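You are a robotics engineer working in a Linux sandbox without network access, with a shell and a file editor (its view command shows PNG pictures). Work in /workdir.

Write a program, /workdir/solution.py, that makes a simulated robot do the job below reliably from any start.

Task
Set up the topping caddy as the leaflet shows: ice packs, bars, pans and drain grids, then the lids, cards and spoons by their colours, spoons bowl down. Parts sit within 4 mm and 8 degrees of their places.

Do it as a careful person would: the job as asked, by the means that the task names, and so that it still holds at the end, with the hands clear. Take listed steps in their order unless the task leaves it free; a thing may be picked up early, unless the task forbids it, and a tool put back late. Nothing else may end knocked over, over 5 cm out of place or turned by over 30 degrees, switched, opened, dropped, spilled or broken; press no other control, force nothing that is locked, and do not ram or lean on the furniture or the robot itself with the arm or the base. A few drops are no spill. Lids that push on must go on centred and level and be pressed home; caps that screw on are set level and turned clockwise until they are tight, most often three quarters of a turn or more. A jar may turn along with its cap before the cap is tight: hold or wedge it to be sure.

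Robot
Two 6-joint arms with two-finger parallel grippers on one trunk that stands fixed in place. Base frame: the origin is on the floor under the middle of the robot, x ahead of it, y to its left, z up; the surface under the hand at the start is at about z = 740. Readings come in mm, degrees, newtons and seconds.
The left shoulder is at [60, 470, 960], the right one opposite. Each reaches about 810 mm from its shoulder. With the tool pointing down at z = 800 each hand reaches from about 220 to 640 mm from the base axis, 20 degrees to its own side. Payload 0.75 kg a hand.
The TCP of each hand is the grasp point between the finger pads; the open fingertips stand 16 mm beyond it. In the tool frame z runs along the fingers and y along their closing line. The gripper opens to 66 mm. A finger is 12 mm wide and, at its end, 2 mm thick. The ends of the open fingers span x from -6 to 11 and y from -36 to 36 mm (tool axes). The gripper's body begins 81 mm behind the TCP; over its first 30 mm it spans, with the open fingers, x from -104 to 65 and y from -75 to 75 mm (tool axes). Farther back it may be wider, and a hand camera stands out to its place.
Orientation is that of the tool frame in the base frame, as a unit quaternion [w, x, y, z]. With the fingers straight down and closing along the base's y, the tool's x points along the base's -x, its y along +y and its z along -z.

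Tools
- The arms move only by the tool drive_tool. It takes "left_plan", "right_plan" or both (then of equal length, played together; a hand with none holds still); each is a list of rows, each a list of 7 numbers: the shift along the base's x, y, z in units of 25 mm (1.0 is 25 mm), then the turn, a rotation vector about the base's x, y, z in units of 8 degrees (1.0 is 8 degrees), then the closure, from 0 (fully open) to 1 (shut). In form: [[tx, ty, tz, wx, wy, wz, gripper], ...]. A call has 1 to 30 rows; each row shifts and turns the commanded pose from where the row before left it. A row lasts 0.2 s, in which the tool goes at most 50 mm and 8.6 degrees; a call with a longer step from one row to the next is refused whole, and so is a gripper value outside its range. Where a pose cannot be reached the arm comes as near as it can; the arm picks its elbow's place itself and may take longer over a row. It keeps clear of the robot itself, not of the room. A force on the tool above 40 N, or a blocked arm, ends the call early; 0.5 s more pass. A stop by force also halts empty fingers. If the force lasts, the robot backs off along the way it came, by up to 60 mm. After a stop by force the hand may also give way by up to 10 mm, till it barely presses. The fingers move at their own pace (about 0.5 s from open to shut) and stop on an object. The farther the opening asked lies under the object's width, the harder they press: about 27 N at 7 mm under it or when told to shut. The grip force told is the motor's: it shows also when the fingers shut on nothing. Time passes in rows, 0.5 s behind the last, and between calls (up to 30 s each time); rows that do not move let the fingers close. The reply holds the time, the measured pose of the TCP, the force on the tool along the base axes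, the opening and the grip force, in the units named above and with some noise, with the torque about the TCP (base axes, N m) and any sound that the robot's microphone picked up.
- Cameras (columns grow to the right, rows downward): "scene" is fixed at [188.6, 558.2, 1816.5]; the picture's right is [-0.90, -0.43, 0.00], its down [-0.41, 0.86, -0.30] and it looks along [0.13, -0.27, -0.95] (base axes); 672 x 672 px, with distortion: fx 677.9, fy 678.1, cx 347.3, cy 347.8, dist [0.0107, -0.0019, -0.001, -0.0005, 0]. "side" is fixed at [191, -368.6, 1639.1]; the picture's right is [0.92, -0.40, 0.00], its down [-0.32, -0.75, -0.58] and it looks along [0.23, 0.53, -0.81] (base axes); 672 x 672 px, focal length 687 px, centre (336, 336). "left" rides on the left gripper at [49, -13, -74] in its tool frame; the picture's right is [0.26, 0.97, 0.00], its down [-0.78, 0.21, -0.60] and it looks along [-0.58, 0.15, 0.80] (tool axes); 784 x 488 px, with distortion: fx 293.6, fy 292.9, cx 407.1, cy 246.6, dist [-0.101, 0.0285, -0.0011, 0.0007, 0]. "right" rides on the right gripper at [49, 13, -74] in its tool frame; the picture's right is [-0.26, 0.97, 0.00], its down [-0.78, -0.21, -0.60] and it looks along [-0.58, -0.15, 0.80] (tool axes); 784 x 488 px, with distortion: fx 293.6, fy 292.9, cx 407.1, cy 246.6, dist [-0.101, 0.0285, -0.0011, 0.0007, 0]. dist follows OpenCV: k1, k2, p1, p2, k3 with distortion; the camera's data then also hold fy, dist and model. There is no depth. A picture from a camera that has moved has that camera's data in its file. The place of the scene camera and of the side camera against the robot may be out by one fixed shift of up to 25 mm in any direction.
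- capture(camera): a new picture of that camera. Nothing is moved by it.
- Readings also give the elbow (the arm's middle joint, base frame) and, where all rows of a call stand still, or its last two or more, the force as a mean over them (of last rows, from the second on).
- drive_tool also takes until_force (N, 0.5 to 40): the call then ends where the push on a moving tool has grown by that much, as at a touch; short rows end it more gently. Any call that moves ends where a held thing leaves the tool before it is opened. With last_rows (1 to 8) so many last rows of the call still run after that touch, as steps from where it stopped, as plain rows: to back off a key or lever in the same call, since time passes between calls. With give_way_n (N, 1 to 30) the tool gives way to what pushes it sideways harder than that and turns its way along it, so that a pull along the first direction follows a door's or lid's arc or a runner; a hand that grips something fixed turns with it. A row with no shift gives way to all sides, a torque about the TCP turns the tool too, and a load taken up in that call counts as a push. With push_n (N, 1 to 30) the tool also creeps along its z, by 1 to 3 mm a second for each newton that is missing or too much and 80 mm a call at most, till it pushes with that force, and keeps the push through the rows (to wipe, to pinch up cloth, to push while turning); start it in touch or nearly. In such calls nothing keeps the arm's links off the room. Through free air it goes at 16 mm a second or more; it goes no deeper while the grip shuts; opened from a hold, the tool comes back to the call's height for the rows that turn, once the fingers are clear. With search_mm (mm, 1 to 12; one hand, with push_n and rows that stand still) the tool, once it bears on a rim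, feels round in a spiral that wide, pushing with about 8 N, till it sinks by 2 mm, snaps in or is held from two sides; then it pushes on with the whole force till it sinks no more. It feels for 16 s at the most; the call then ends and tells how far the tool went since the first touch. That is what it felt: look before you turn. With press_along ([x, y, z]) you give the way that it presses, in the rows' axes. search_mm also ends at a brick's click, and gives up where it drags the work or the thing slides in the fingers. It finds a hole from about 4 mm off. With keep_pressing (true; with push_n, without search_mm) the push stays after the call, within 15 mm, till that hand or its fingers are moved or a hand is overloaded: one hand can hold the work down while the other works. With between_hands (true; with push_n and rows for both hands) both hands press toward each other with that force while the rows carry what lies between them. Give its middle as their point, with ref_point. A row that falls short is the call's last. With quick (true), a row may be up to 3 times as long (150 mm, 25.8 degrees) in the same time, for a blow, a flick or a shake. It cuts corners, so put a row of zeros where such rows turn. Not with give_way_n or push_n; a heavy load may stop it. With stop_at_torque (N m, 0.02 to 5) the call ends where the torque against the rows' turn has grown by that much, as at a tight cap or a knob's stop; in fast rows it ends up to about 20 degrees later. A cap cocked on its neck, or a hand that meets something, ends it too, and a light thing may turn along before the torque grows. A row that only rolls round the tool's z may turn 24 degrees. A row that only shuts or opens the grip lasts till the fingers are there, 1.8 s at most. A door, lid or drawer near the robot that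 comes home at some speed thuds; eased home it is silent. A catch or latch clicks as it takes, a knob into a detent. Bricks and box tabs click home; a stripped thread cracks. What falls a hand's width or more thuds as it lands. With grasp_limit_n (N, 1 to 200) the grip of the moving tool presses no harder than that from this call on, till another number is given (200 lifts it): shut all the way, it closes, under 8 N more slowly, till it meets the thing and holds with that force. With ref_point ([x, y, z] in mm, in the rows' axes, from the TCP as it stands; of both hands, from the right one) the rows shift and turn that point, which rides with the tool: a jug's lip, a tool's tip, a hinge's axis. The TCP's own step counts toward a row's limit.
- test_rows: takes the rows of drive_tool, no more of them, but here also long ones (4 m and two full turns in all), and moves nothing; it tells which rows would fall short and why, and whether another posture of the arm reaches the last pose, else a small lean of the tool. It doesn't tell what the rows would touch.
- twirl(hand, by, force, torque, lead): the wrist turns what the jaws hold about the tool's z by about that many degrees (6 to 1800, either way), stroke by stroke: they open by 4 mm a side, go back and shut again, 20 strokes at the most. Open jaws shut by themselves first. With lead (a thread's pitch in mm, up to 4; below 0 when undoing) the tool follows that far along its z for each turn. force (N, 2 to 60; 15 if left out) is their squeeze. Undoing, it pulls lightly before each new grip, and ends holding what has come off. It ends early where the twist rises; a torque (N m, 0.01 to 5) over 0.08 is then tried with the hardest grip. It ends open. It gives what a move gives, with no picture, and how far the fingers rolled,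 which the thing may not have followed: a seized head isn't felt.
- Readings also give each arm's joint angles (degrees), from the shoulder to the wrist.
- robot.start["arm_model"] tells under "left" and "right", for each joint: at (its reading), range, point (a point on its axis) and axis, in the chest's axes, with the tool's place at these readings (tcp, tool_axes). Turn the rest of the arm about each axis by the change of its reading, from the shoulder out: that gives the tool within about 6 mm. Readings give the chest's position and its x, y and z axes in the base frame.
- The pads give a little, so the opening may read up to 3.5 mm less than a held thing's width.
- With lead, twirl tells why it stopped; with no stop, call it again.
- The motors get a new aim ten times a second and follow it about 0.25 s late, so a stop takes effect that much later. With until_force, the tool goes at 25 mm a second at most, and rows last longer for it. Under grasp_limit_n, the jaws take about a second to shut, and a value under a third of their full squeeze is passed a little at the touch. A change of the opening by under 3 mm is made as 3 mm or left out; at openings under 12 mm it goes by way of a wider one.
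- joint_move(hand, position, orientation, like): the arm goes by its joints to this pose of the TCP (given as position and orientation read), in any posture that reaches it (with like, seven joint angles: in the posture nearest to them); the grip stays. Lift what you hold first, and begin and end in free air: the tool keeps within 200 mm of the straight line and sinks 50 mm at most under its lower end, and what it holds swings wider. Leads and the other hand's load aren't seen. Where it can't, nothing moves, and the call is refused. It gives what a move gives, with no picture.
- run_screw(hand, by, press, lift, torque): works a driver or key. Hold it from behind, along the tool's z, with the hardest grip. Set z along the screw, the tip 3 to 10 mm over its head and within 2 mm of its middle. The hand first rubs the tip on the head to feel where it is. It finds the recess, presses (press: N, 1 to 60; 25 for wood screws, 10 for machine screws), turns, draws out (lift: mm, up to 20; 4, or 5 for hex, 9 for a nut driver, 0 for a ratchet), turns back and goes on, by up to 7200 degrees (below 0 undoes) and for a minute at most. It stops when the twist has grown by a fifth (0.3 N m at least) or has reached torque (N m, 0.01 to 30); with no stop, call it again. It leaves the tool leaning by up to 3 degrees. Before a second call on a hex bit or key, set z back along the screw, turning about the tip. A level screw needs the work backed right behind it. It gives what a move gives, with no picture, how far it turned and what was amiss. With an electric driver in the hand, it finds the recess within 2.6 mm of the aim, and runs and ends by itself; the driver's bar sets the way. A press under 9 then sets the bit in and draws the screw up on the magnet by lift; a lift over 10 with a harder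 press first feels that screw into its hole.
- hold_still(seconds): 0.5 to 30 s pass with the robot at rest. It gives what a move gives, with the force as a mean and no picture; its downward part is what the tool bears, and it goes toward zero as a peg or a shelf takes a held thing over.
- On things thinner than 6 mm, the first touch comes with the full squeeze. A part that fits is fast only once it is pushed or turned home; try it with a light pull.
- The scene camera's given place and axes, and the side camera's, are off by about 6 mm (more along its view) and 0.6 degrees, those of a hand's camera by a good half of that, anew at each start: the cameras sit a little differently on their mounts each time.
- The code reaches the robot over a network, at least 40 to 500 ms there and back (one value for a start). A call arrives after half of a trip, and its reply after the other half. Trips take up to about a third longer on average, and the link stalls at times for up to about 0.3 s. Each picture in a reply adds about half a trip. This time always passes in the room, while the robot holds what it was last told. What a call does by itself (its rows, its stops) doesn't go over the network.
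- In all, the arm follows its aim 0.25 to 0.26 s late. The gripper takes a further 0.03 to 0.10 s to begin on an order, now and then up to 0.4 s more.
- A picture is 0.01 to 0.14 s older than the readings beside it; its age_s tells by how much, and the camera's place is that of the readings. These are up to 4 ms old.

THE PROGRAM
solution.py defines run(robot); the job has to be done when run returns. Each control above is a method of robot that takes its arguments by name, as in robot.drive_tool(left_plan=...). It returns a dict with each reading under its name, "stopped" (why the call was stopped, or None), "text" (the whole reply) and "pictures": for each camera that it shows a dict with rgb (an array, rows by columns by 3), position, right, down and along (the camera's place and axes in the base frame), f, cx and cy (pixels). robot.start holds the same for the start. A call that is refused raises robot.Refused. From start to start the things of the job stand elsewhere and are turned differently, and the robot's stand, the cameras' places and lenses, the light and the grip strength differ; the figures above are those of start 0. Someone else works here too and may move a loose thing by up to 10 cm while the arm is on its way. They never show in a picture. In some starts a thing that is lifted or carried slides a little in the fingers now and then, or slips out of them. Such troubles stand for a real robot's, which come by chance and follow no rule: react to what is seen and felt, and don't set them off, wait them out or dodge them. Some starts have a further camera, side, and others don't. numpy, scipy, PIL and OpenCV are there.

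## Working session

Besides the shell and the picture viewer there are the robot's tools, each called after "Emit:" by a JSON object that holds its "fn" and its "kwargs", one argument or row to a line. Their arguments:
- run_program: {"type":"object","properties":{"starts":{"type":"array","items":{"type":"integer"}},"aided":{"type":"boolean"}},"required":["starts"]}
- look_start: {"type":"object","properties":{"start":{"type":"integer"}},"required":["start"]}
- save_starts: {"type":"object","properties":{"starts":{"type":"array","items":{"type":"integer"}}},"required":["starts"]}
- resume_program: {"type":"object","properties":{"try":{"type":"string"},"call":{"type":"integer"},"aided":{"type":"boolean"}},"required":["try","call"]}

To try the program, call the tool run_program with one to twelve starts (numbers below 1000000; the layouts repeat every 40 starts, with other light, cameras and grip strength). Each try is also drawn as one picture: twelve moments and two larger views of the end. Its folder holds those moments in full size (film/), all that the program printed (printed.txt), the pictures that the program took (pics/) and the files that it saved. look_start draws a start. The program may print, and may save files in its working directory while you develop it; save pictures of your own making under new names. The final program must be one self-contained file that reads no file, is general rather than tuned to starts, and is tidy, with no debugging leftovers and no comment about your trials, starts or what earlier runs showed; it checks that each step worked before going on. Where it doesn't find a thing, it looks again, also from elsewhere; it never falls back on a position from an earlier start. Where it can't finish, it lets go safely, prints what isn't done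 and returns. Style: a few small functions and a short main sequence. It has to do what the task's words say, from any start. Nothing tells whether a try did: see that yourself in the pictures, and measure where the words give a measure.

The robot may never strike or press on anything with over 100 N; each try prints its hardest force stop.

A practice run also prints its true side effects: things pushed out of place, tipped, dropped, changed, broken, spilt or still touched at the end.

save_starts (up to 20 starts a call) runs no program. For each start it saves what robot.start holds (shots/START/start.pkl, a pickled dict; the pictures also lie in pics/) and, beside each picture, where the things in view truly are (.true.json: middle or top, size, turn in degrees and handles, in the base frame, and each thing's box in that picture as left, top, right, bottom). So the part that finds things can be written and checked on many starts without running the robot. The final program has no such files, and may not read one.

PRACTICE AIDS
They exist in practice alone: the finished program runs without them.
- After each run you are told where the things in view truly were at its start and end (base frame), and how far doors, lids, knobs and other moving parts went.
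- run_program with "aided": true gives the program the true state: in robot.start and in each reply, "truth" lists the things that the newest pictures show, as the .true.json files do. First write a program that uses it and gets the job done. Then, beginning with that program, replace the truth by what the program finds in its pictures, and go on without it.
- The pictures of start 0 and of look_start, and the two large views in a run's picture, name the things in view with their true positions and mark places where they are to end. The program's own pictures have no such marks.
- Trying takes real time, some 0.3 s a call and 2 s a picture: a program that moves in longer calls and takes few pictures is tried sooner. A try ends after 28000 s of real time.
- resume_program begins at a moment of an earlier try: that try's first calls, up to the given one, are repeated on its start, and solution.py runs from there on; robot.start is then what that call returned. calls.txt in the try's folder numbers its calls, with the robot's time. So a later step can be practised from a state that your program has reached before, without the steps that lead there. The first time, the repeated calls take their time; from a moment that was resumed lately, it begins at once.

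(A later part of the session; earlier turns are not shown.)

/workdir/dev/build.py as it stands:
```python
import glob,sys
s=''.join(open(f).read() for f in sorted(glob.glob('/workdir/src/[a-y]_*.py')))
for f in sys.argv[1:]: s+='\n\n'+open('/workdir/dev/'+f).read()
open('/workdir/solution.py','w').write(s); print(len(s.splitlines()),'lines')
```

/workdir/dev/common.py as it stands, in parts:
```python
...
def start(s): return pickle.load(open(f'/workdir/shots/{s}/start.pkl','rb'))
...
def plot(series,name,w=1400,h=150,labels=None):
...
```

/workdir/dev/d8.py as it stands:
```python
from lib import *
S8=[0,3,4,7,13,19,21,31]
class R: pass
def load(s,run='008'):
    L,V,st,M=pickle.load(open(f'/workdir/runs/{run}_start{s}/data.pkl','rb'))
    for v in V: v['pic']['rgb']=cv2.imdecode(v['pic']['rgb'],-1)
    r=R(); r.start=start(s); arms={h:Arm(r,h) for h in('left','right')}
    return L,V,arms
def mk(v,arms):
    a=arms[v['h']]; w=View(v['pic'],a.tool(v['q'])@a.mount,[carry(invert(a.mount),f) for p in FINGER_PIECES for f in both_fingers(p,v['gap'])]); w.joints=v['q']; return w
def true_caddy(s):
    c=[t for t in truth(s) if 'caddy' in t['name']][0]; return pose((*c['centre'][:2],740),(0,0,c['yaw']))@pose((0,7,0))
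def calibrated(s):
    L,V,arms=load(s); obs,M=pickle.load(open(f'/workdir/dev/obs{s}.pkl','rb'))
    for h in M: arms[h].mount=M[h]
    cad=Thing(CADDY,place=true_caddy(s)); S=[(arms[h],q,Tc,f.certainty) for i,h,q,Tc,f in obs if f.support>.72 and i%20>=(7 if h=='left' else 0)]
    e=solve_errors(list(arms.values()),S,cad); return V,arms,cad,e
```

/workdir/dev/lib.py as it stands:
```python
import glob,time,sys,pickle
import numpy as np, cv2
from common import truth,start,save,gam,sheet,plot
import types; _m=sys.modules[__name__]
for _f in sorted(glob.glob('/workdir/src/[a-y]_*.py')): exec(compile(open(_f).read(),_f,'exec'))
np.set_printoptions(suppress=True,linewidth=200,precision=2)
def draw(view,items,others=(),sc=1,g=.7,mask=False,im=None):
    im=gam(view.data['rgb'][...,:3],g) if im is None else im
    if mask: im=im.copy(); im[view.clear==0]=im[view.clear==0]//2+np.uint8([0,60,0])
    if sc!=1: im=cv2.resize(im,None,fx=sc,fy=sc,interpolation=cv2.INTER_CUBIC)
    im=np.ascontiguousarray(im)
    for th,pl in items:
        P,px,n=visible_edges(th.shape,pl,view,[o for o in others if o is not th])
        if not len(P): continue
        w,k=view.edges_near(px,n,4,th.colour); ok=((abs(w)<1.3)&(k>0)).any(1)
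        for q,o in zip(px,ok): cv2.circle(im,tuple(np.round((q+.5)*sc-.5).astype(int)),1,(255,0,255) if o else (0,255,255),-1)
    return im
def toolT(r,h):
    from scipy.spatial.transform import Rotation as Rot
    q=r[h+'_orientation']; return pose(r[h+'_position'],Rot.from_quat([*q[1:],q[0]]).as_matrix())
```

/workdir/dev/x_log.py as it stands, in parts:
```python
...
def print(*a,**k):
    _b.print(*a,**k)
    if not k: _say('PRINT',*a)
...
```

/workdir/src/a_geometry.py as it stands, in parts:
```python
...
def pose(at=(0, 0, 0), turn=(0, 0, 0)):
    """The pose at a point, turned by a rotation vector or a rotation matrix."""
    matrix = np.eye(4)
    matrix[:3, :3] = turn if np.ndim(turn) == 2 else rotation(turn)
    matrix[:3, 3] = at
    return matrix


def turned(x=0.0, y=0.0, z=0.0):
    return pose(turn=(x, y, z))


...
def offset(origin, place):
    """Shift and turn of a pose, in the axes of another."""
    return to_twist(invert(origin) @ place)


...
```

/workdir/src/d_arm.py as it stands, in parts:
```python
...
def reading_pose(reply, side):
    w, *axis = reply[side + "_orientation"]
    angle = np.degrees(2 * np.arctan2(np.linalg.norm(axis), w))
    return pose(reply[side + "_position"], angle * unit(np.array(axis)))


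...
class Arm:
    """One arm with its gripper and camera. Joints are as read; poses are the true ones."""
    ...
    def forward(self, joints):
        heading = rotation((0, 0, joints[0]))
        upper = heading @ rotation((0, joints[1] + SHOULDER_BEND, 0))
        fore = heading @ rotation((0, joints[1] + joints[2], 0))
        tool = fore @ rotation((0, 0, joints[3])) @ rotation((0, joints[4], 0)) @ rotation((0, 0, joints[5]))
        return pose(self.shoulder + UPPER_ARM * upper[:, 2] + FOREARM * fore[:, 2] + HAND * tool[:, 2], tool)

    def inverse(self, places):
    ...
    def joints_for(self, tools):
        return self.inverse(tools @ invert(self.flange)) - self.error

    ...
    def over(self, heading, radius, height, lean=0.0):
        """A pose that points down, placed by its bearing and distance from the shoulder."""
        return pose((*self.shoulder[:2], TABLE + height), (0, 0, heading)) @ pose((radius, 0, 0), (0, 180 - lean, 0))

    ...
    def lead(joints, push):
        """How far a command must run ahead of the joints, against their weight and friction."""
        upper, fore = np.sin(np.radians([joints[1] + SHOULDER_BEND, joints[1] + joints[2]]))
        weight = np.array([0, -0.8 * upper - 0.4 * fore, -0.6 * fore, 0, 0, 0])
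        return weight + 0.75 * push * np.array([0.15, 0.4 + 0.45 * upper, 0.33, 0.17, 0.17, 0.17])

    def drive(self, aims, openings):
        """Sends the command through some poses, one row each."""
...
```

View /workdir/v/a.png

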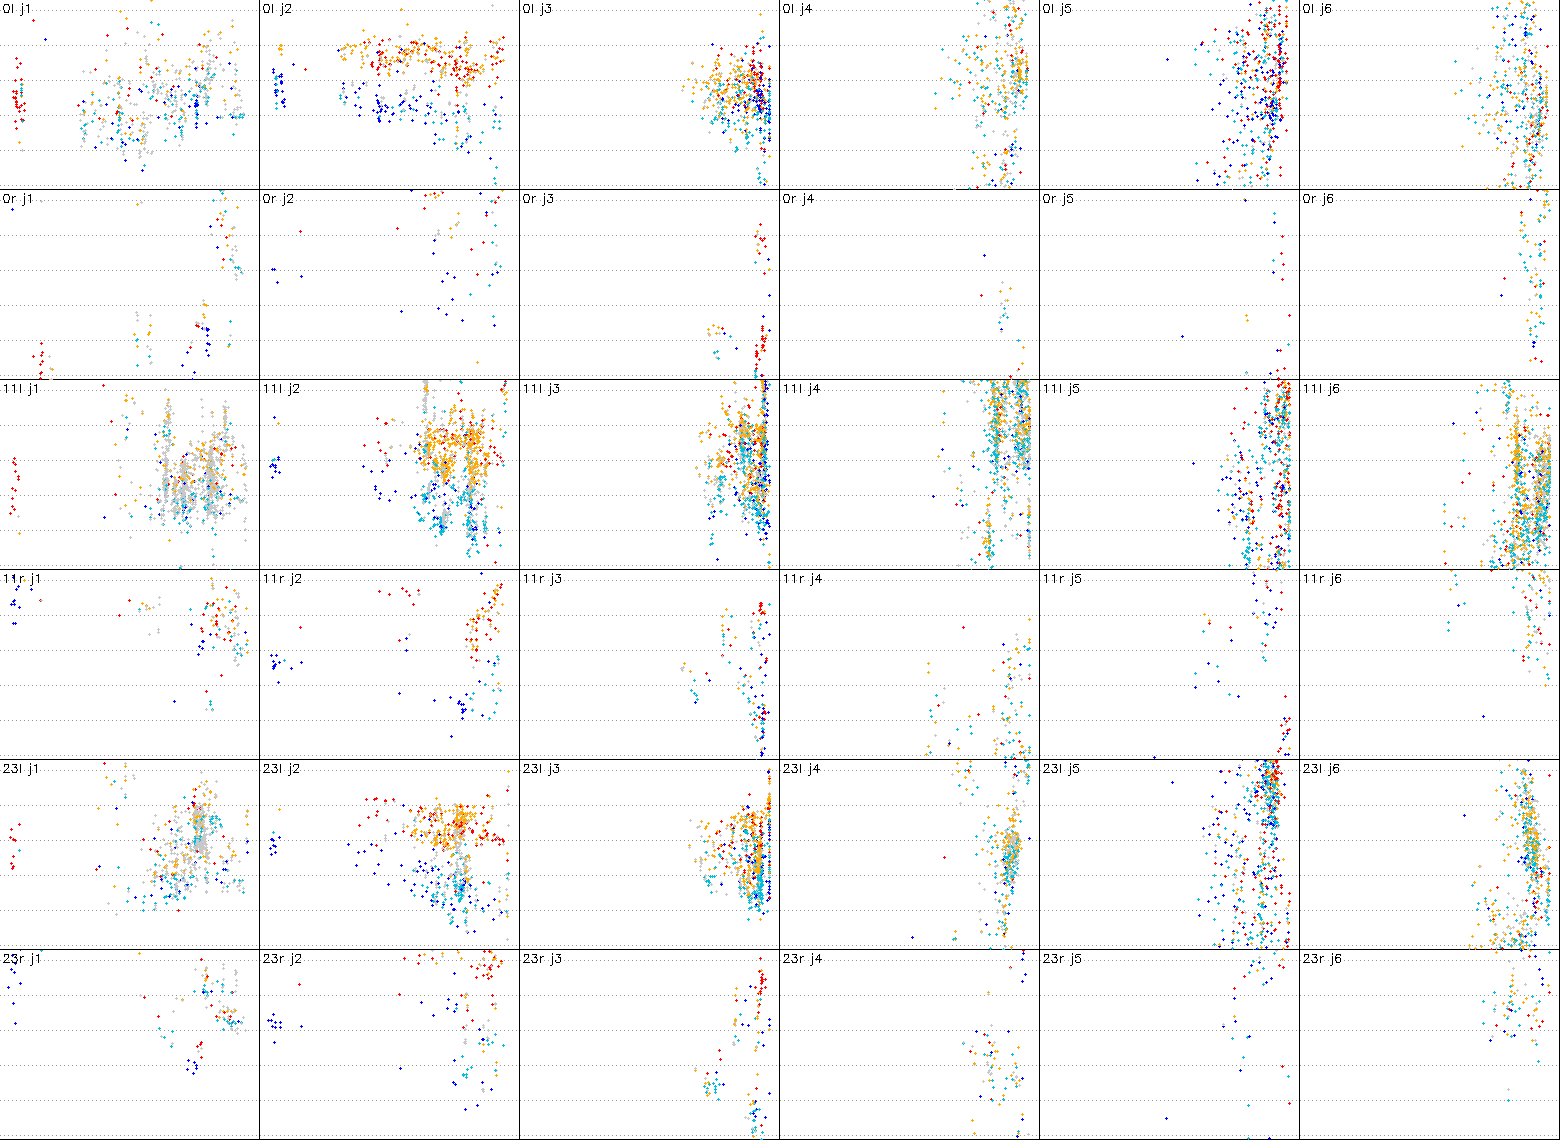

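```bash
cd /workdir/dev; cat > t3.py <<'E'
from d8 import *
from scipy.optimize import least_squares
np.set_printoptions(precision=2)
for s,lim in((0,78),(11,700),(23,700)):
  M=pickle.load(open(f'../runs/010_start{s}/moves.pkl','rb')); r=R(); r.start=start(s)
  for side in('left','right'):
    a=Arm(r,side); ms=[m for m in M if m['side']==side and m['call']<(lim if side=='right' else 700) and not m['held']][:150]
    A=np.array([a.forward(m['c'][-1]) for m in ms]); Q=np.array([m['q'] for m in ms]); D=np.array([m['q']-m['q0'] for m in ms])
    # direction of the last motion
    S=np.zeros_like(Q)
    for i,m in enumerate(ms):
        c=np.vstack([m['q0']+(m['c'][-1]-m['q']),m['c']]) if len(m['c'])<9 else m['c']
        for j in range(6):
            d=c[-1,j]-c[:,j]; k=np.flatnonzero(abs(d)>1.0)
            S[i,j]=np.sign(d[k[-1]]) if len(k) and len(m['c'])>8 else (np.sign(D[i,j]) if abs(D[i,j])>1 and len(m['c'])<=8 else 0)
    up,fo=np.sin(np.radians(Q[:,1]+11.3)),np.sin(np.radians(Q[:,1]+Q[:,2]))
    def res(p):
        c=a.inverse(pose(p[:3])@A@turned(*p[3:6])); e=c-Q
        e[:,1]-=p[6]*up+p[7]*fo; e[:,2]-=p[8]*fo
        F=np.tile(p[9:15],(len(Q),1)); F[:,1]+=p[15]*up
        return np.where(S!=0,e-S*F,0).ravel()
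    o=least_squares(res,np.zeros(16),loss='cauchy',f_scale=.15); e=res(o.x).reshape(-1,6)
    print(s,side,len(ms),'d',o.x[:3],'r',o.x[3:6],'w',o.x[6:9],'f',o.x[9:],'mad',np.array([np.median(abs(e[S[:,j]!=0,j])) for j in range(6)]))
    print('    read-aim',reading_pose(r.start,side)[:3,3]-a.aim[:3,3],offset(a.aim,reading_pose(r.start,side))[3:],'aim',a.aim[:3,3],'at',r.start['arm_model'][side]['at'],r.start[side+'_joint angles'])
E
timeout 300 python t3.py
```

```text
0 left 150 d [-0.02  0.27  5.37] r [ 0.21 -0.91  0.09] w [-0.84 -0.58 -0.53] f [0.12 0.42 0.34 0.13 0.16 0.07 0.55] mad [0.09 0.13 0.19 0.12 0.16 0.17]
    read-aim [-0.2  0.   0. ] [-0.01 -0.02 -0.03] aim [ 419.4  423.8 1097.3] at [7.2, 1.56, 0.0, 81.01, 0.23, 98.27, 7.16] [7.2, 1.6, 0.0, 81.0, 0.2, 98.3, 7.2]
0 right 27 d [-1.26  0.07  9.97] r [-1.42 -0.54 -0.01] w [-0.86 -0.63 -0.24] f [ 0.11  0.62  0.27 -0.02  0.21  0.05  0.53] mad [0.11 0.19 0.26 0.13 0.16 0.06]
    read-aim [-0.1 -0.1  0. ] [ 0.03 -0.03 -0.05] aim [ 287.7  -12.4 1042.4] at [63.52, 35.81, 0.0, 39.97, 0.08, 105.25, 63.2] [63.5, 35.8, 0.0, 40.0, 0.1, 105.2, 63.2]
11 left 105 d [ 1.22 -0.41  6.66] r [ 0.68 -0.74 -0.05] w [-0.97 -0.38 -0.6 ] f [0.08 0.47 0.42 0.16 0.13 0.08 0.44] mad [0.08 0.08 0.17 0.12 0.17 0.12]
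    read-aim [-0.1  0.1 -0.1] [-0.03 -0.07 -0.02] aim [ 346.2  234.3 1041.4] at [39.55, 2.8, 0.0, 90.18, -0.14, 87.88, 39.37] [39.5, 2.8, 0.0, 90.2, -0.1, 87.9, 39.4]
11 right 61 d [-1.35  0.7   9.68] r [-1.09 -0.41 -0.15] w [-0.76 -0.9  -0.08] f [ 0.14  0.53  0.35  0.06 -0.04  0.05  0.43] mad [0.11 0.12 0.17 0.07 0.22 0.15]
    read-aim [-0.1  0.  -0.1] [-0.01  0.02  0.01] aim [348.7 -47.1 968.8] at [55.67, 33.6, 0.0, 58.02, 0.04, 89.4, 55.38] [55.7, 33.6, 0.0, 58.0, 0.0, 89.4, 55.4]
23 left 143 d [ 0.39 -0.75  6.45] r [ 0.55 -1.01 -0.07] w [-1.26 -0.4  -0.4 ] f [0.13 0.56 0.37 0.04 0.08 0.03 0.35] mad [0.09 0.11 0.2  0.15 0.21 0.2 ]
    read-aim [-0.1  0.1  0.1] [-0.09 -0.02  0.  ] aim [ 439.3  351.9 1010.5] at [17.28, 8.4, 0.0, 88.85, 0.02, 83.64, 17.12] [17.3, 8.4, 0.0, 88.9, 0.0, 83.6, 17.1]
23 right 62 d [ 0.86  1.14 12.29] r [-1.23 -0.78  0.15] w [-0.98 -0.3  -0.68] f [0.01 0.61 0.47 0.03 0.1  0.1  0.38] mad [0.05 0.09 0.14 0.14 0.14 0.15]
    read-aim [-0.1  0.2  0. ] [-0.05 -0.03  0.04] aim [352.6  -0.2 968. ] at [58.05, 47.35, 0.0, 33.41, 0.1, 100.31, 57.87] [58.1, 47.3, 0.0, 33.4, 0.1, 100.3, 57.9]
```

```bash
cd /workdir/dev; cat > t3.py <<'E'
from d8 import *
np.set_printoptions(precision=2)
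s=0;M=pickle.load(open(f'../runs/010_start{s}/moves.pkl','rb')); r=R(); r.start=start(s); a=Arm(r,'left')
F,TR=pickle.load(open(f'../runs/010_start{s}/fits.pkl','rb'))
byc={m['call']:m for m in M}; d=[]
for f in F:
    v=f['views'][0][0]
    if v['call']-1 in byc and byc[v['call']-1]['side']==v['side'] and len(f['views'])==1: d.append(offset(a.forward(byc[v['call']-1]['q']),a.forward(v['joints'])))
print('drive->capture rms',np.sqrt((np.array(d)**2).mean(0)),np.abs(d).max(0))
ms=[m for m in M if m['side']=='left' and 590<m['call']<712]
C=[a.inverse(pose((0,.27,5.37))@np.array([a.forward(c) for c in m['c']])@turned(.21,-.91,.09)) for m in ms]
Q=np.array([m['q'] for m in ms]); E=np.array([c[-1] for c in C])-Q; D=np.array([m['q']-m['q0'] for m in ms])
ser=[]
for j in range(6): ser.append([E[:,j],np.clip(D[:,j],-1,1)*np.ptp(E[:,j])/2+E[:,j].mean()])
plot(ser,'a',h=160,labels=['j%d'%(j+1) for j in range(6)])
E
timeout 300 python t3.py
```

```text
drive->capture rms [0.58 0.52 0.29 0.05 0.06 0.05] [1.36 1.16 0.86 0.19 0.19 0.11]
```

View /workdir/v/a.png

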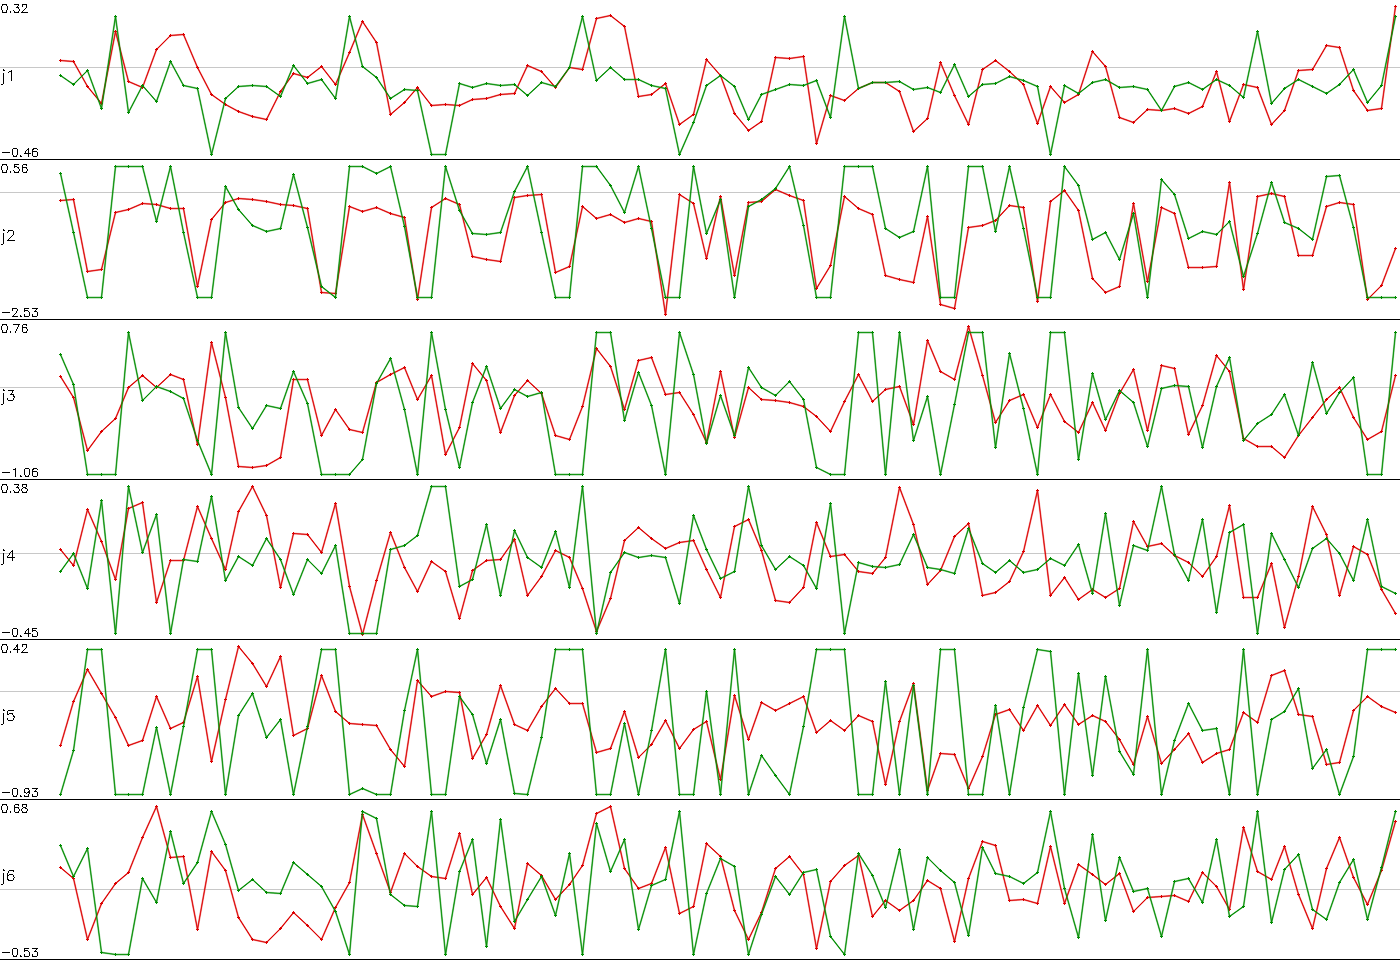

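```bash
cd /workdir; cat > dev/x_probe.py <<'E'
import pickle
def run(robot):
    a=Arm(robot,'left'); L=[]
    a.aim=a.forward(a.joints+a.lead(a.joints,0))
    q=a.joints_for(a.over(-30,480,170,15)); 
    a.drive([a.forward(x) for x in np.linspace(a.joints,q,12)],[66]*12)
    def rec(tag,c,r): L.append((tag,c.copy(),a.inverse(reading_pose(r,'left')),r['left_joint angles'],r['time_s'],r['left_position']))
    for i in range(8): rec('hold',q,robot.hold_still(seconds=.5))
    class P:
        def drive_tool(s,**k): s.r=robot.drive_tool(**k); return s.r
    p=a.robot=P()
    for j,step in((0,.08),(1,.3),(2,.2),(3,.15),(4,.15),(5,.15)):
        for k in [*range(1,9),*range(7,-9,-1),*range(-7,1)]:
            c=q.copy(); c[j]+=k*step; a.drive([a.forward(c)],[66]); rec(j,c,p.r)
    rng=np.random.default_rng(0)
    for n in(1,4):
      for i in range(30):
        c0=c; c=q+rng.normal(size=6)*[1,2,2,1.5,1.5,1.5]; a.drive([a.forward(x) for x in np.linspace(c0,c,n+1)[1:]],[66]*n); rec('r%d'%n,c,p.r); rec('h%d'%n,c,robot.hold_still(seconds=.5))
    pickle.dump(L,open('L.pkl','wb'))
LIMIT=400
E
python dev/build.py x_probe.py x_guard.py
```

```text
1553 lines
```

Emit:
{"fn": "run_program", "kwargs": {
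  "starts": [0],
  "aided": true
}}

```text
start 0: the program ran to its end; ended at 295 s after 321 calls; force stops 0; side effects: none; picture: runs/011_start0/film.png
truly, at the start (base frame, mm): topping caddy middle [416.0, 248.0, 775.0], turned -22.0 degrees; ice pack middle [512.0, 42.0, 754.0], turned -93.0 degrees; pan bar middle [362.0, -138.0, 756.0], turned -90.0 degrees; ice pack middle [512.0, -36.0, 754.0], turned -87.0 degrees; pan bar middle [362.0, -174.0, 756.0], turned -90.0 degrees; topping pan middle [352.0, 660.0, 769.0], turned -90.0 degrees; drain grid middle [357.0, 44.0, 758.0], turned -90.0 degrees; yellow pan lid middle [493.0, 566.0, 758.0], turned -90.0 degrees; cheese card middle [584.0, 479.0, 764.0], turned -90.0 degrees; yellow topping spoon middle [530.0, -134.0, 753.0], turned 90.0 degrees; topping pan middle [352.0, 566.0, 769.0], turned -90.0 degrees; drain grid middle [357.0, -22.0, 758.0], turned -90.0 degrees; green pan lid middle [494.0, 472.0, 758.0], turned -90.0 degrees; chives card middle [583.0, 655.0, 764.0], turned -90.0 degrees; green topping spoon middle [530.0, -172.0, 753.0], turned 90.0 degrees; topping pan middle [353.0, 472.0, 769.0], turned -90.0 degrees
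truly, at the end (base frame, mm): topping caddy middle [416.0, 248.0, 775.0], turned -22.0 degrees; ice pack middle [512.0, 42.0, 754.0], turned -93.0 degrees; pan bar middle [362.0, -138.0, 756.0], turned -90.0 degrees; ice pack middle [512.0, -36.0, 754.0], turned -87.0 degrees; pan bar middle [362.0, -174.0, 756.0], turned -90.0 degrees; topping pan middle [352.0, 660.0, 769.0], turned -90.0 degrees; drain grid middle [357.0, 44.0, 758.0], turned -90.0 degrees; yellow pan lid middle [493.0, 566.0, 758.0], turned -90.0 degrees; cheese card middle [584.0, 479.0, 764.0], turned -90.0 degrees; yellow topping spoon middle [530.0, -134.0, 753.0], turned 90.0 degrees; topping pan middle [352.0, 566.0, 769.0], turned -90.0 degrees; drain grid middle [357.0, -22.0, 758.0], turned -90.0 degrees; green pan lid middle [494.0, 472.0, 758.0], turned -90.0 degrees; chives card middle [583.0, 655.0, 764.0], turned -90.0 degrees; green topping spoon middle [530.0, -172.0, 753.0], turned 90.0 degrees; topping pan middle [353.0, 472.0, 769.0], turned -90.0 degrees
calls 321 real 75 s, in robot 74 s, cpu 1 s alarm True
```

```bash
cd /workdir/dev; rm ../v/a.png; cat > t3.py <<'E'
from lib import *
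np.set_printoptions(precision=2)
L=pickle.load(open(sorted(glob.glob('../runs/*/L.pkl'))[-1],'rb'))
for l in L[:8]: print(l[2]-l[1],l[5])
ser=[]
for j in range(6):
    c=np.array([l[1][j] for l in L if l[0]==j]); q=np.array([l[2][j] for l in L if l[0]==j]); allq=np.array([l[2][j] for l in L if isinstance(l[0],int)]); allc=np.array([l[1][j] for l in L if isinstance(l[0],int)])
    rr=[l for l in L if l[0] in('r1','r4')]; hh=[l for l in L if l[0] in('h1','h4')]
    e=np.array([l[1][j]-l[2][j] for l in rr]); e2=np.array([l[1][j]-l[2][j] for l in hh]); d=np.diff(np.r_[allc[-1],[l[1][j] for l in rr]])
    ser.append([np.r_[allc-allc[-1],np.clip(d,-1,1)*.2],np.r_[allq-allc[-1],e],np.r_[allq-allc[-1],e2]])
plot(ser,'a',w=1700,h=150,labels=['j%d'%(j+1) for j in range(6)])
E
timeout 300 python t3.py
```

```text
[-0.04  0.44  0.33  0.07 -0.03 -0.3 ] [473.8, 230.9, 904.5]
[-0.02  0.49  0.27  0.03  0.08 -0.26] [473.7, 231.0, 904.3]
[-0.03  0.49  0.31  0.03  0.04 -0.26] [473.6, 231.0, 904.1]
[-0.04  0.48  0.34  0.03  0.01 -0.27] [473.5, 231.0, 904.0]
[-0.06  0.49  0.37  0.04 -0.02 -0.29] [473.4, 230.9, 903.8]
[-0.06  0.49  0.41  0.04 -0.06 -0.3 ] [473.3, 230.9, 903.6]
[-0.06  0.5   0.42  0.04 -0.08 -0.3 ] [473.3, 230.9, 903.5]
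[-0.06  0.51  0.46  0.02 -0.12 -0.18] [473.2, 230.9, 903.3]
```

View /workdir/v/a.png

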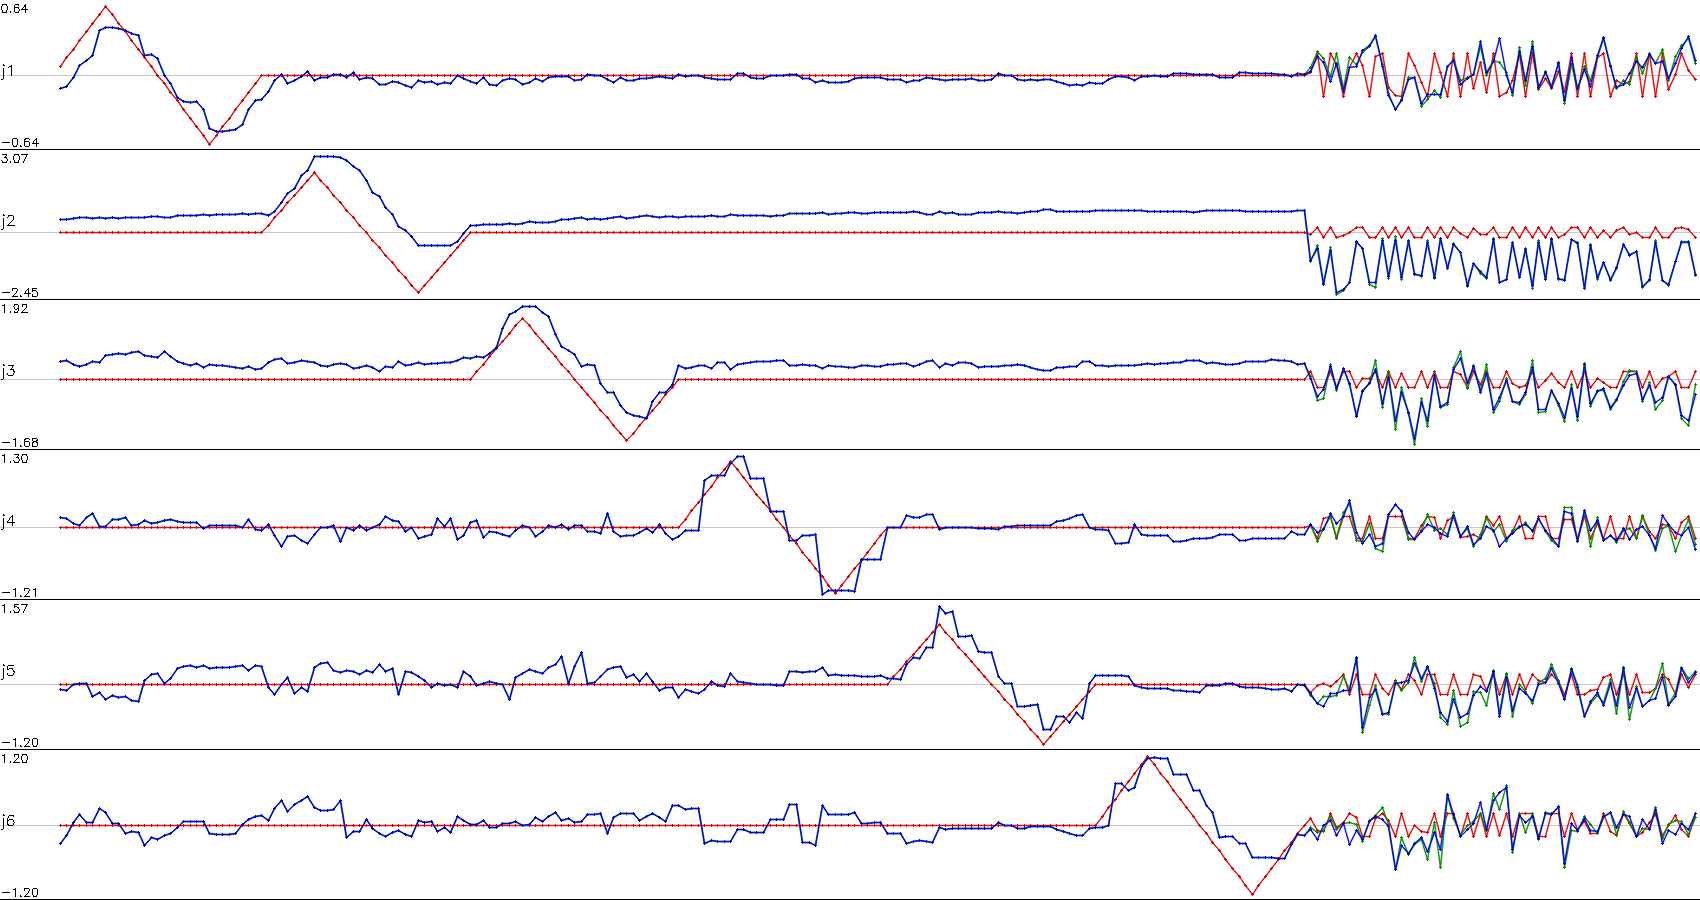

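```bash
cd /workdir; ls; ls src dev runs; wc -l src/*; cat src/a_geometry.py src/b_shapes.py
```

```text
dev
log.txt
pics
runs
shots
solution.py
src
start0
v
dev:
build.py
cad.pkl
cad2.pkl
cad3.pkl
cal1.py
cal2.py
common.py
d8.py
exp_head.py
fing.pkl
kin.py
lib.py
m2.py
m_caddy.py
m_caddy2.py
m_caddy3.py
m_fing.py
m_pan.py
m_parts.py
m_spoon.py
meas.py
o1.txt
o2.txt
obs0.pkl
obs13.pkl
obs19.pkl
obs21.pkl
obs3.pkl
obs31.pkl
obs4.pkl
obs7.pkl
ov.py
parts.pkl
t.py
t2.py
t3.py
worlds.py
x_data.py
x_guard.py
x_lim.py
x_log.py
x_probe.py

runs:
003_start0
004_start0
005_start0
006_start0
007_start0
007_start3
008_start0
008_start13
008_start19
008_start21
008_start3
008_start31
008_start4
008_start7
009_start0
010_start0
010_start11
010_start23
011_start0

src:
a_geometry.py
b_shapes.py
c_vision.py
d_arm.py
e_table.py
f_plan.py
g_find.py
h_hands.py
i_job.py
   75 src/a_geometry.py
  208 src/b_shapes.py
  285 src/c_vision.py
  202 src/d_arm.py
  131 src/e_table.py
  232 src/f_plan.py
  172 src/g_find.py
  129 src/h_hands.py
   65 src/i_job.py
 1499 total
"""Sets up the topping caddy: ice packs, bars, pans, drain grids, lids, cards and spoons.

Lengths are in mm and angles in degrees. A pose is a 4 x 4 matrix, in the base frame unless
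its name says otherwise. Everything is found by fitting its shape to hand-camera pictures.
"""
import functools
import itertools
from dataclasses import dataclass, field, replace

import cv2
import numpy as np

TABLE = 740.0
TRAY_FLOOR = TABLE + 4
UP = np.array([0.0, 0.0, 1.0])


# ---------------------------------------------------------------- poses

def rotation(vector):
    return cv2.Rodrigues(np.radians(np.asarray(vector, float)))[0]


def pose(at=(0, 0, 0), turn=(0, 0, 0)):
    """The pose at a point, turned by a rotation vector or a rotation matrix."""
    matrix = np.eye(4)
    matrix[:3, :3] = turn if np.ndim(turn) == 2 else rotation(turn)
    matrix[:3, 3] = at
    return matrix


def turned(x=0.0, y=0.0, z=0.0):
    return pose(turn=(x, y, z))


def raised(place, height):
    return pose((0, 0, height)) @ place


def invert(place):
    return pose(-place[:3, :3].T @ place[:3, 3], place[:3, :3].T)


def carry(place, points):
    return np.asarray(points, float) @ place[:3, :3].T + place[:3, 3]


def from_twist(vector):
    return pose(vector[:3], vector[3:])


def to_twist(place):
    return np.r_[place[:3, 3], np.degrees(cv2.Rodrigues(place[:3, :3].copy())[0].ravel())]


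def offset(origin, place):
    """Shift and turn of a pose, in the axes of another."""
    return to_twist(invert(origin) @ place)


def yaw_of(place):
    return np.degrees(np.arctan2(place[1, 0], place[0, 0]))


def tilt_of(place):
    return np.degrees(np.arccos(np.clip(place[2, 2], -1, 1)))


def squared_up(axes):
    u, _, v = np.linalg.svd(np.array(axes, float).T)
    return u @ v


def unit(vectors):
    return vectors / (np.linalg.norm(vectors, axis=-1, keepdims=True) + 1e-12)


# ---------------------------------------------------------------- shapes

def box(x, y, z):
    """A box from three spans; a single number spans that far to both sides of zero."""
    return np.array([(-s, s) if np.isscalar(s) else sorted(s) for s in (x, y, z)], float).T


def corners(block):
    return np.array(list(itertools.product(*block.T)))


def line(start, end, step=3.0):
    """Samples of a straight edge: rows of point and direction."""
    start, end = np.array(start, float), np.array(end, float)
    count = max(1, round(np.linalg.norm(end - start) / step))
    points = start + (np.arange(count)[:, None] + 0.5) / count * (end - start)
    return np.hstack([points, np.tile(unit(end - start), (count, 1))])


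def rounded(x, y, z, radius, facets=5):
    """The corner points of a level rectangle with round corners."""
    points = []
    for quarter, (sx, sy) in enumerate([(1, 1), (-1, 1), (-1, -1), (1, -1)]):
        for angle in np.radians(90 * quarter + np.linspace(0, 90, facets)):
            points.append((sx * (x - radius) + radius * np.cos(angle),
                           sy * (y - radius) + radius * np.sin(angle), z))
    return np.array(points)


def ring(x, y, z, radius=0.0, step=3.0):
    points = rounded(x, y, z, radius, 4 if radius else 1)
    return np.vstack([line(a, b, step) for a, b in zip(points, np.roll(points, -1, 0))])


def walls(outer, inner, z, at=(0, 0)):
    """The four boxes between two rectangles, each given by its half sizes."""
    sides = [box((s * inner[0], s * outer[0]), outer[1], z) for s in (-1, 1)]
    sides += [box(outer[0], (s * inner[1], s * outer[1]), z) for s in (-1, 1)]
    return [side + (*at, 0) for side in sides]


def creases(blocks, step):
    """Samples of the edges that the union of some boxes really has."""
    blocks, samples = np.array(blocks), []
    for block in blocks:
        for a, b in itertools.combinations(corners(block), 2):
            if np.count_nonzero(a - b) != 1 or np.linalg.norm(a - b) < 5:
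                continue
            edge = line(a, b, step)
            u, v = 0.2 * np.eye(3)[a == b]
            around = edge[:, None, None, :3] + np.array([u + v, u - v, v - u, -u - v])[:, None]
            filled = ((around > blocks[:, 0]) & (around < blocks[:, 1])).all(3).any(2).sum(1)
            samples.append(edge[filled % 2 == 1])
    return np.vstack(samples)


@dataclass(eq=False)
class Shape:
    """A kind of thing as it lies flat: z up, y along it, the origin under its middle."""
    name: str
    blocks: list                # boxes that fill it roughly
    edges: np.ndarray = None    # grey things are known by their edges,
    hulls: list = None          # coloured things by the outline of their convex pieces
    marks: np.ndarray = None    # the level edges, or the points in and around it, to search for
    turns: tuple = (0, 180)     # the turns about z that leave it the same

    def __post_init__(self):
        self.blocks = np.array(self.blocks)
        self.bounds = np.array([self.blocks[:, 0].min(0), self.blocks[:, 1].max(0)])


def in_and_around(inside, around):
    return np.vstack([np.c_[inside, np.full(len(inside), 1 / len(inside))],
                      np.c_[around, np.full(len(around), -1 / len(around))]])


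LANES = {"yellow": -76.0, "green": 0.0, "red": 76.0}    # along the caddy, as on the leaflet


def caddy_shape():
    blocks = [box(122, (-108, 94), (0, 12)), *walls((122, 67.7), (108.2, 53.6), (0, 58))]
    for side in (-1, 1):
        blocks += [box((side * 108.2, side * 122), 67.7, (58, 70)),
                   box(122, (side * 63.6, side * 67.7), (58, 70))]
        blocks += [box(x, (side * 53.6, side * 67.7), (58, 70))
                   for x in ((-122, -44.8), (-31.2, 31.2), (44.8, 122))]
        blocks += [box(1.9, 43.5, (12, 15)) + (side * x, 0, 0) for x in (20.8, 79.6)]
    for x in LANES.values():
        blocks += walls((17.5, 10.5), (13.5, 6.5), (10, 70), (x, 74.1))
        blocks += walls((29, 7.5), (26.2, 2.5), (10, 26), (x, -96.1))
    edges = creases(blocks, 7)
    return Shape("caddy", blocks, edges, marks=edges[edges[:, 2] > 69.9], turns=(0,))


def tray_shape():
    blocks = [box(140, 165, (0, 4)), *walls((140, 165), (134, 159), (0, 12))]
    return Shape("tray", blocks, ring(140, 165, 10, 15, 8), marks=ring(140, 165, 10, 15, 16))


def rails_shape():
    """The strips in a tray that the spoons and bars lie on."""
    blocks = [box((20, 130), (y - 2.5, y + 2.5), (4, 10)) for y in (37.5, 107.5)]
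    blocks += [box((62, 128), (y - 2.5, y + 2.5), (4, 10)) for y in (-45.5, -125.5)]
    return Shape("rails", blocks, creases(blocks, 4))


def smooth_box(block, radius, corner):
    """The corner points of a box with rounded edges."""
    (x, y, z), middle = (block[1] - block[0]) / 2, block.mean(0)
    levels = [(radius * (1 - np.cos(a)), z - radius * (1 - np.sin(a))) for a in np.radians([0, 30, 60, 90])]
    return middle + np.vstack([rounded(x - inset, y - inset, side * height, corner - inset)
                               for inset, height in levels for side in (-1, 1)])


def ice_shape():
    blocks = [box(25, 47.5, (0, 20))]
    marks = in_and_around(ring(21, 43, 14, 0, 12)[:, :3], ring(33, 55, 14, 0, 14)[:, :3])
    return Shape("ice pack", blocks, hulls=[smooth_box(blocks[0], 4, 5.5)], marks=marks)


def bar_shape():
    blocks = [box(6, 62.5, (0, 12))]
    return Shape("bar", blocks, creases(blocks, 3), marks=ring(6, 62.5, 12, 0, 4))


def pan_shape():
    blocks = [box(29.5, 51, (0, 3)), *walls((29.5, 51), (27, 48.5), (0, 39)),
              *walls((35, 57.5), (27, 48.5), (36, 39)), *walls((35, 57.5), (32.3, 54.8), (36, 50))]
    edges = [ring(35, 57.5, 50, 9), ring(32.3, 54.8, 50, 6.5), ring(27, 48.5, 39, 7),
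             ring(35, 57.5, 36, 9)]
    return Shape("pan", blocks, np.vstack(edges), marks=np.vstack(edges[:3])[::3])


def grid_shape():
    blocks = [box(24.5, 46, (0, 9)), box(12, 2.5, (9, 29))]
    slots = np.vstack([line((-20, y + side, 9), (20, y + side, 9), 5)
                       for y in 8.6 * np.arange(-4.5, 5) for side in (-1.25, 1.25)])
    plate, tab = ring(24.5, 46, 9), creases(blocks[1:], 3)
    return Shape("drain grid", blocks, np.vstack([plate, slots, tab[tab[:, 2] > 10]]),
                 marks=np.vstack([plate[::2], slots[::3]]))


def lid_shape():
    blocks = [box(31, 53.5, (0, 8)), box(35, 57.5, (8, 11)), box(6, 20, (11, 29))]
    hulls = [np.vstack([rounded(35, 57.5, z, 7.5) for z in (8, 11)]),
             np.vstack([rounded(31, 53.5, z, 6) for z in (0, 8)]), corners(blocks[2])]
    marks = in_and_around(ring(30, 52, 10, 0, 14)[:, :3], ring(41, 63, 10, 0, 16)[:, :3])
    return Shape("lid", blocks, hulls=hulls, marks=marks)


def card_shape():
    blocks = [box(25, 1.5, (0, 40))]
    inside = [(x, 0, z) for x in np.linspace(-22, 22, 7) for z in (19, 37)]
    around = [(x, 0, z) for x in (-31, 31) for z in (19, 37)] + [(x, 0, 52) for x in (-16, 0, 16)]
    around += [(x, 0, -14) for x in (-16, 0, 16)]
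    return Shape("card", blocks, hulls=[corners(blocks[0])], marks=in_and_around(inside, around))


def spoon_shape():
    """The bowl lies at -y with its hollow up."""
    blocks = [box(6, (-30, 62.5), (2.5, 7.5)), box(12, (-62.5, -28), (0.5, 8.5))]
    bowl = [(11.9 * size * np.cos(a), 17.4 * size * np.sin(a) - 45.1, z)
            for a in np.radians(np.arange(0, 360, 15)) for size, z in ((1, 8.3), (0.95, 4.5), (0.55, 0.5))]
    inside = [(0, y, 6) for y in range(-20, 60, 9)] + [(x, -46, 8) for x in (-8, -8, 8, 8)]
    around = [(x, y, 6) for x in (-12, 12) for y in range(-15, 60, 14)] + [(0, 69, 6), (0, -69, 6)]
    return Shape("spoon", blocks, hulls=[smooth_box(blocks[0], 1.5, 1.6), np.array(bowl)],
                 marks=in_and_around(inside, around), turns=(0,))


CADDY, TRAY, RAILS = caddy_shape(), tray_shape(), rails_shape()
ICE, BAR, PAN, GRID = ice_shape(), bar_shape(), pan_shape(), grid_shape()
LID, CARD, SPOON = lid_shape(), card_shape(), spoon_shape()
HOLDER = Shape("card holder", [box(20, (side * 2, side * 7.5), (0, 14)) for side in (-1, 1)])


@dataclass(eq=False)
class Thing:
    shape: Shape
    colour: str = None
    place: np.ndarray = None    # None while it is held or lost
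    near: np.ndarray = None     # the point where it was last known to be

    def __str__(self):
        return f"{self.colour or ''} {self.shape.name}".strip()


# One finger in tool axes, with y counted from its pad.
TIP = 16.0
FINGER_EDGES = [((7.5, 0, 16), (-2.3, 0, 16)), ((-2.3, 0, 16), (-25.8, 6.4, -52)),
                ((7.25, 2.2, 16), (19.2, 26.6, -42)), ((7.5, 0, 16), (18.7, 6.2, -42)),
                ((1.85, 1.6, -4), (-18.2, 7.2, -56)), ((1.85, 1.6, -4), (9.8, 6.25, -45))]
FINGER_PIECES = [
    np.array([(7.5, 0, 16), (-2.3, 0, 16), (7.3, 2.2, 16), (-2.3, 2.2, 16), (18.7, 6.2, -42),
              (19.2, 26.6, -42), (-25.8, 6.4, -52), (-25.8, 30, -52)]),
    np.array([(14 + 13.2 * np.cos(a), y, 13.2 * np.sin(a) - 53)
              for a in np.radians(np.arange(0, 360, 30)) for y in (7, 29)]),
    np.array([(x, y, z) for x, z in ((-28, -52), (18, -52), (22, -81), (-28, -81)) for y in (6.5, 30)])]


def both_fingers(points, gap):
    return [(np.asarray(points) + (0, gap / 2, 0)) * (1, side, 1) for side in (-1, 1)]


def fingers_shape(gap):
    edges = [line(*ends, 2) for edge in FINGER_EDGES for ends in both_fingers(edge, gap)]
    return Shape("fingers", [box(1, 1, (-100, -99))], np.vstack(edges))
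```

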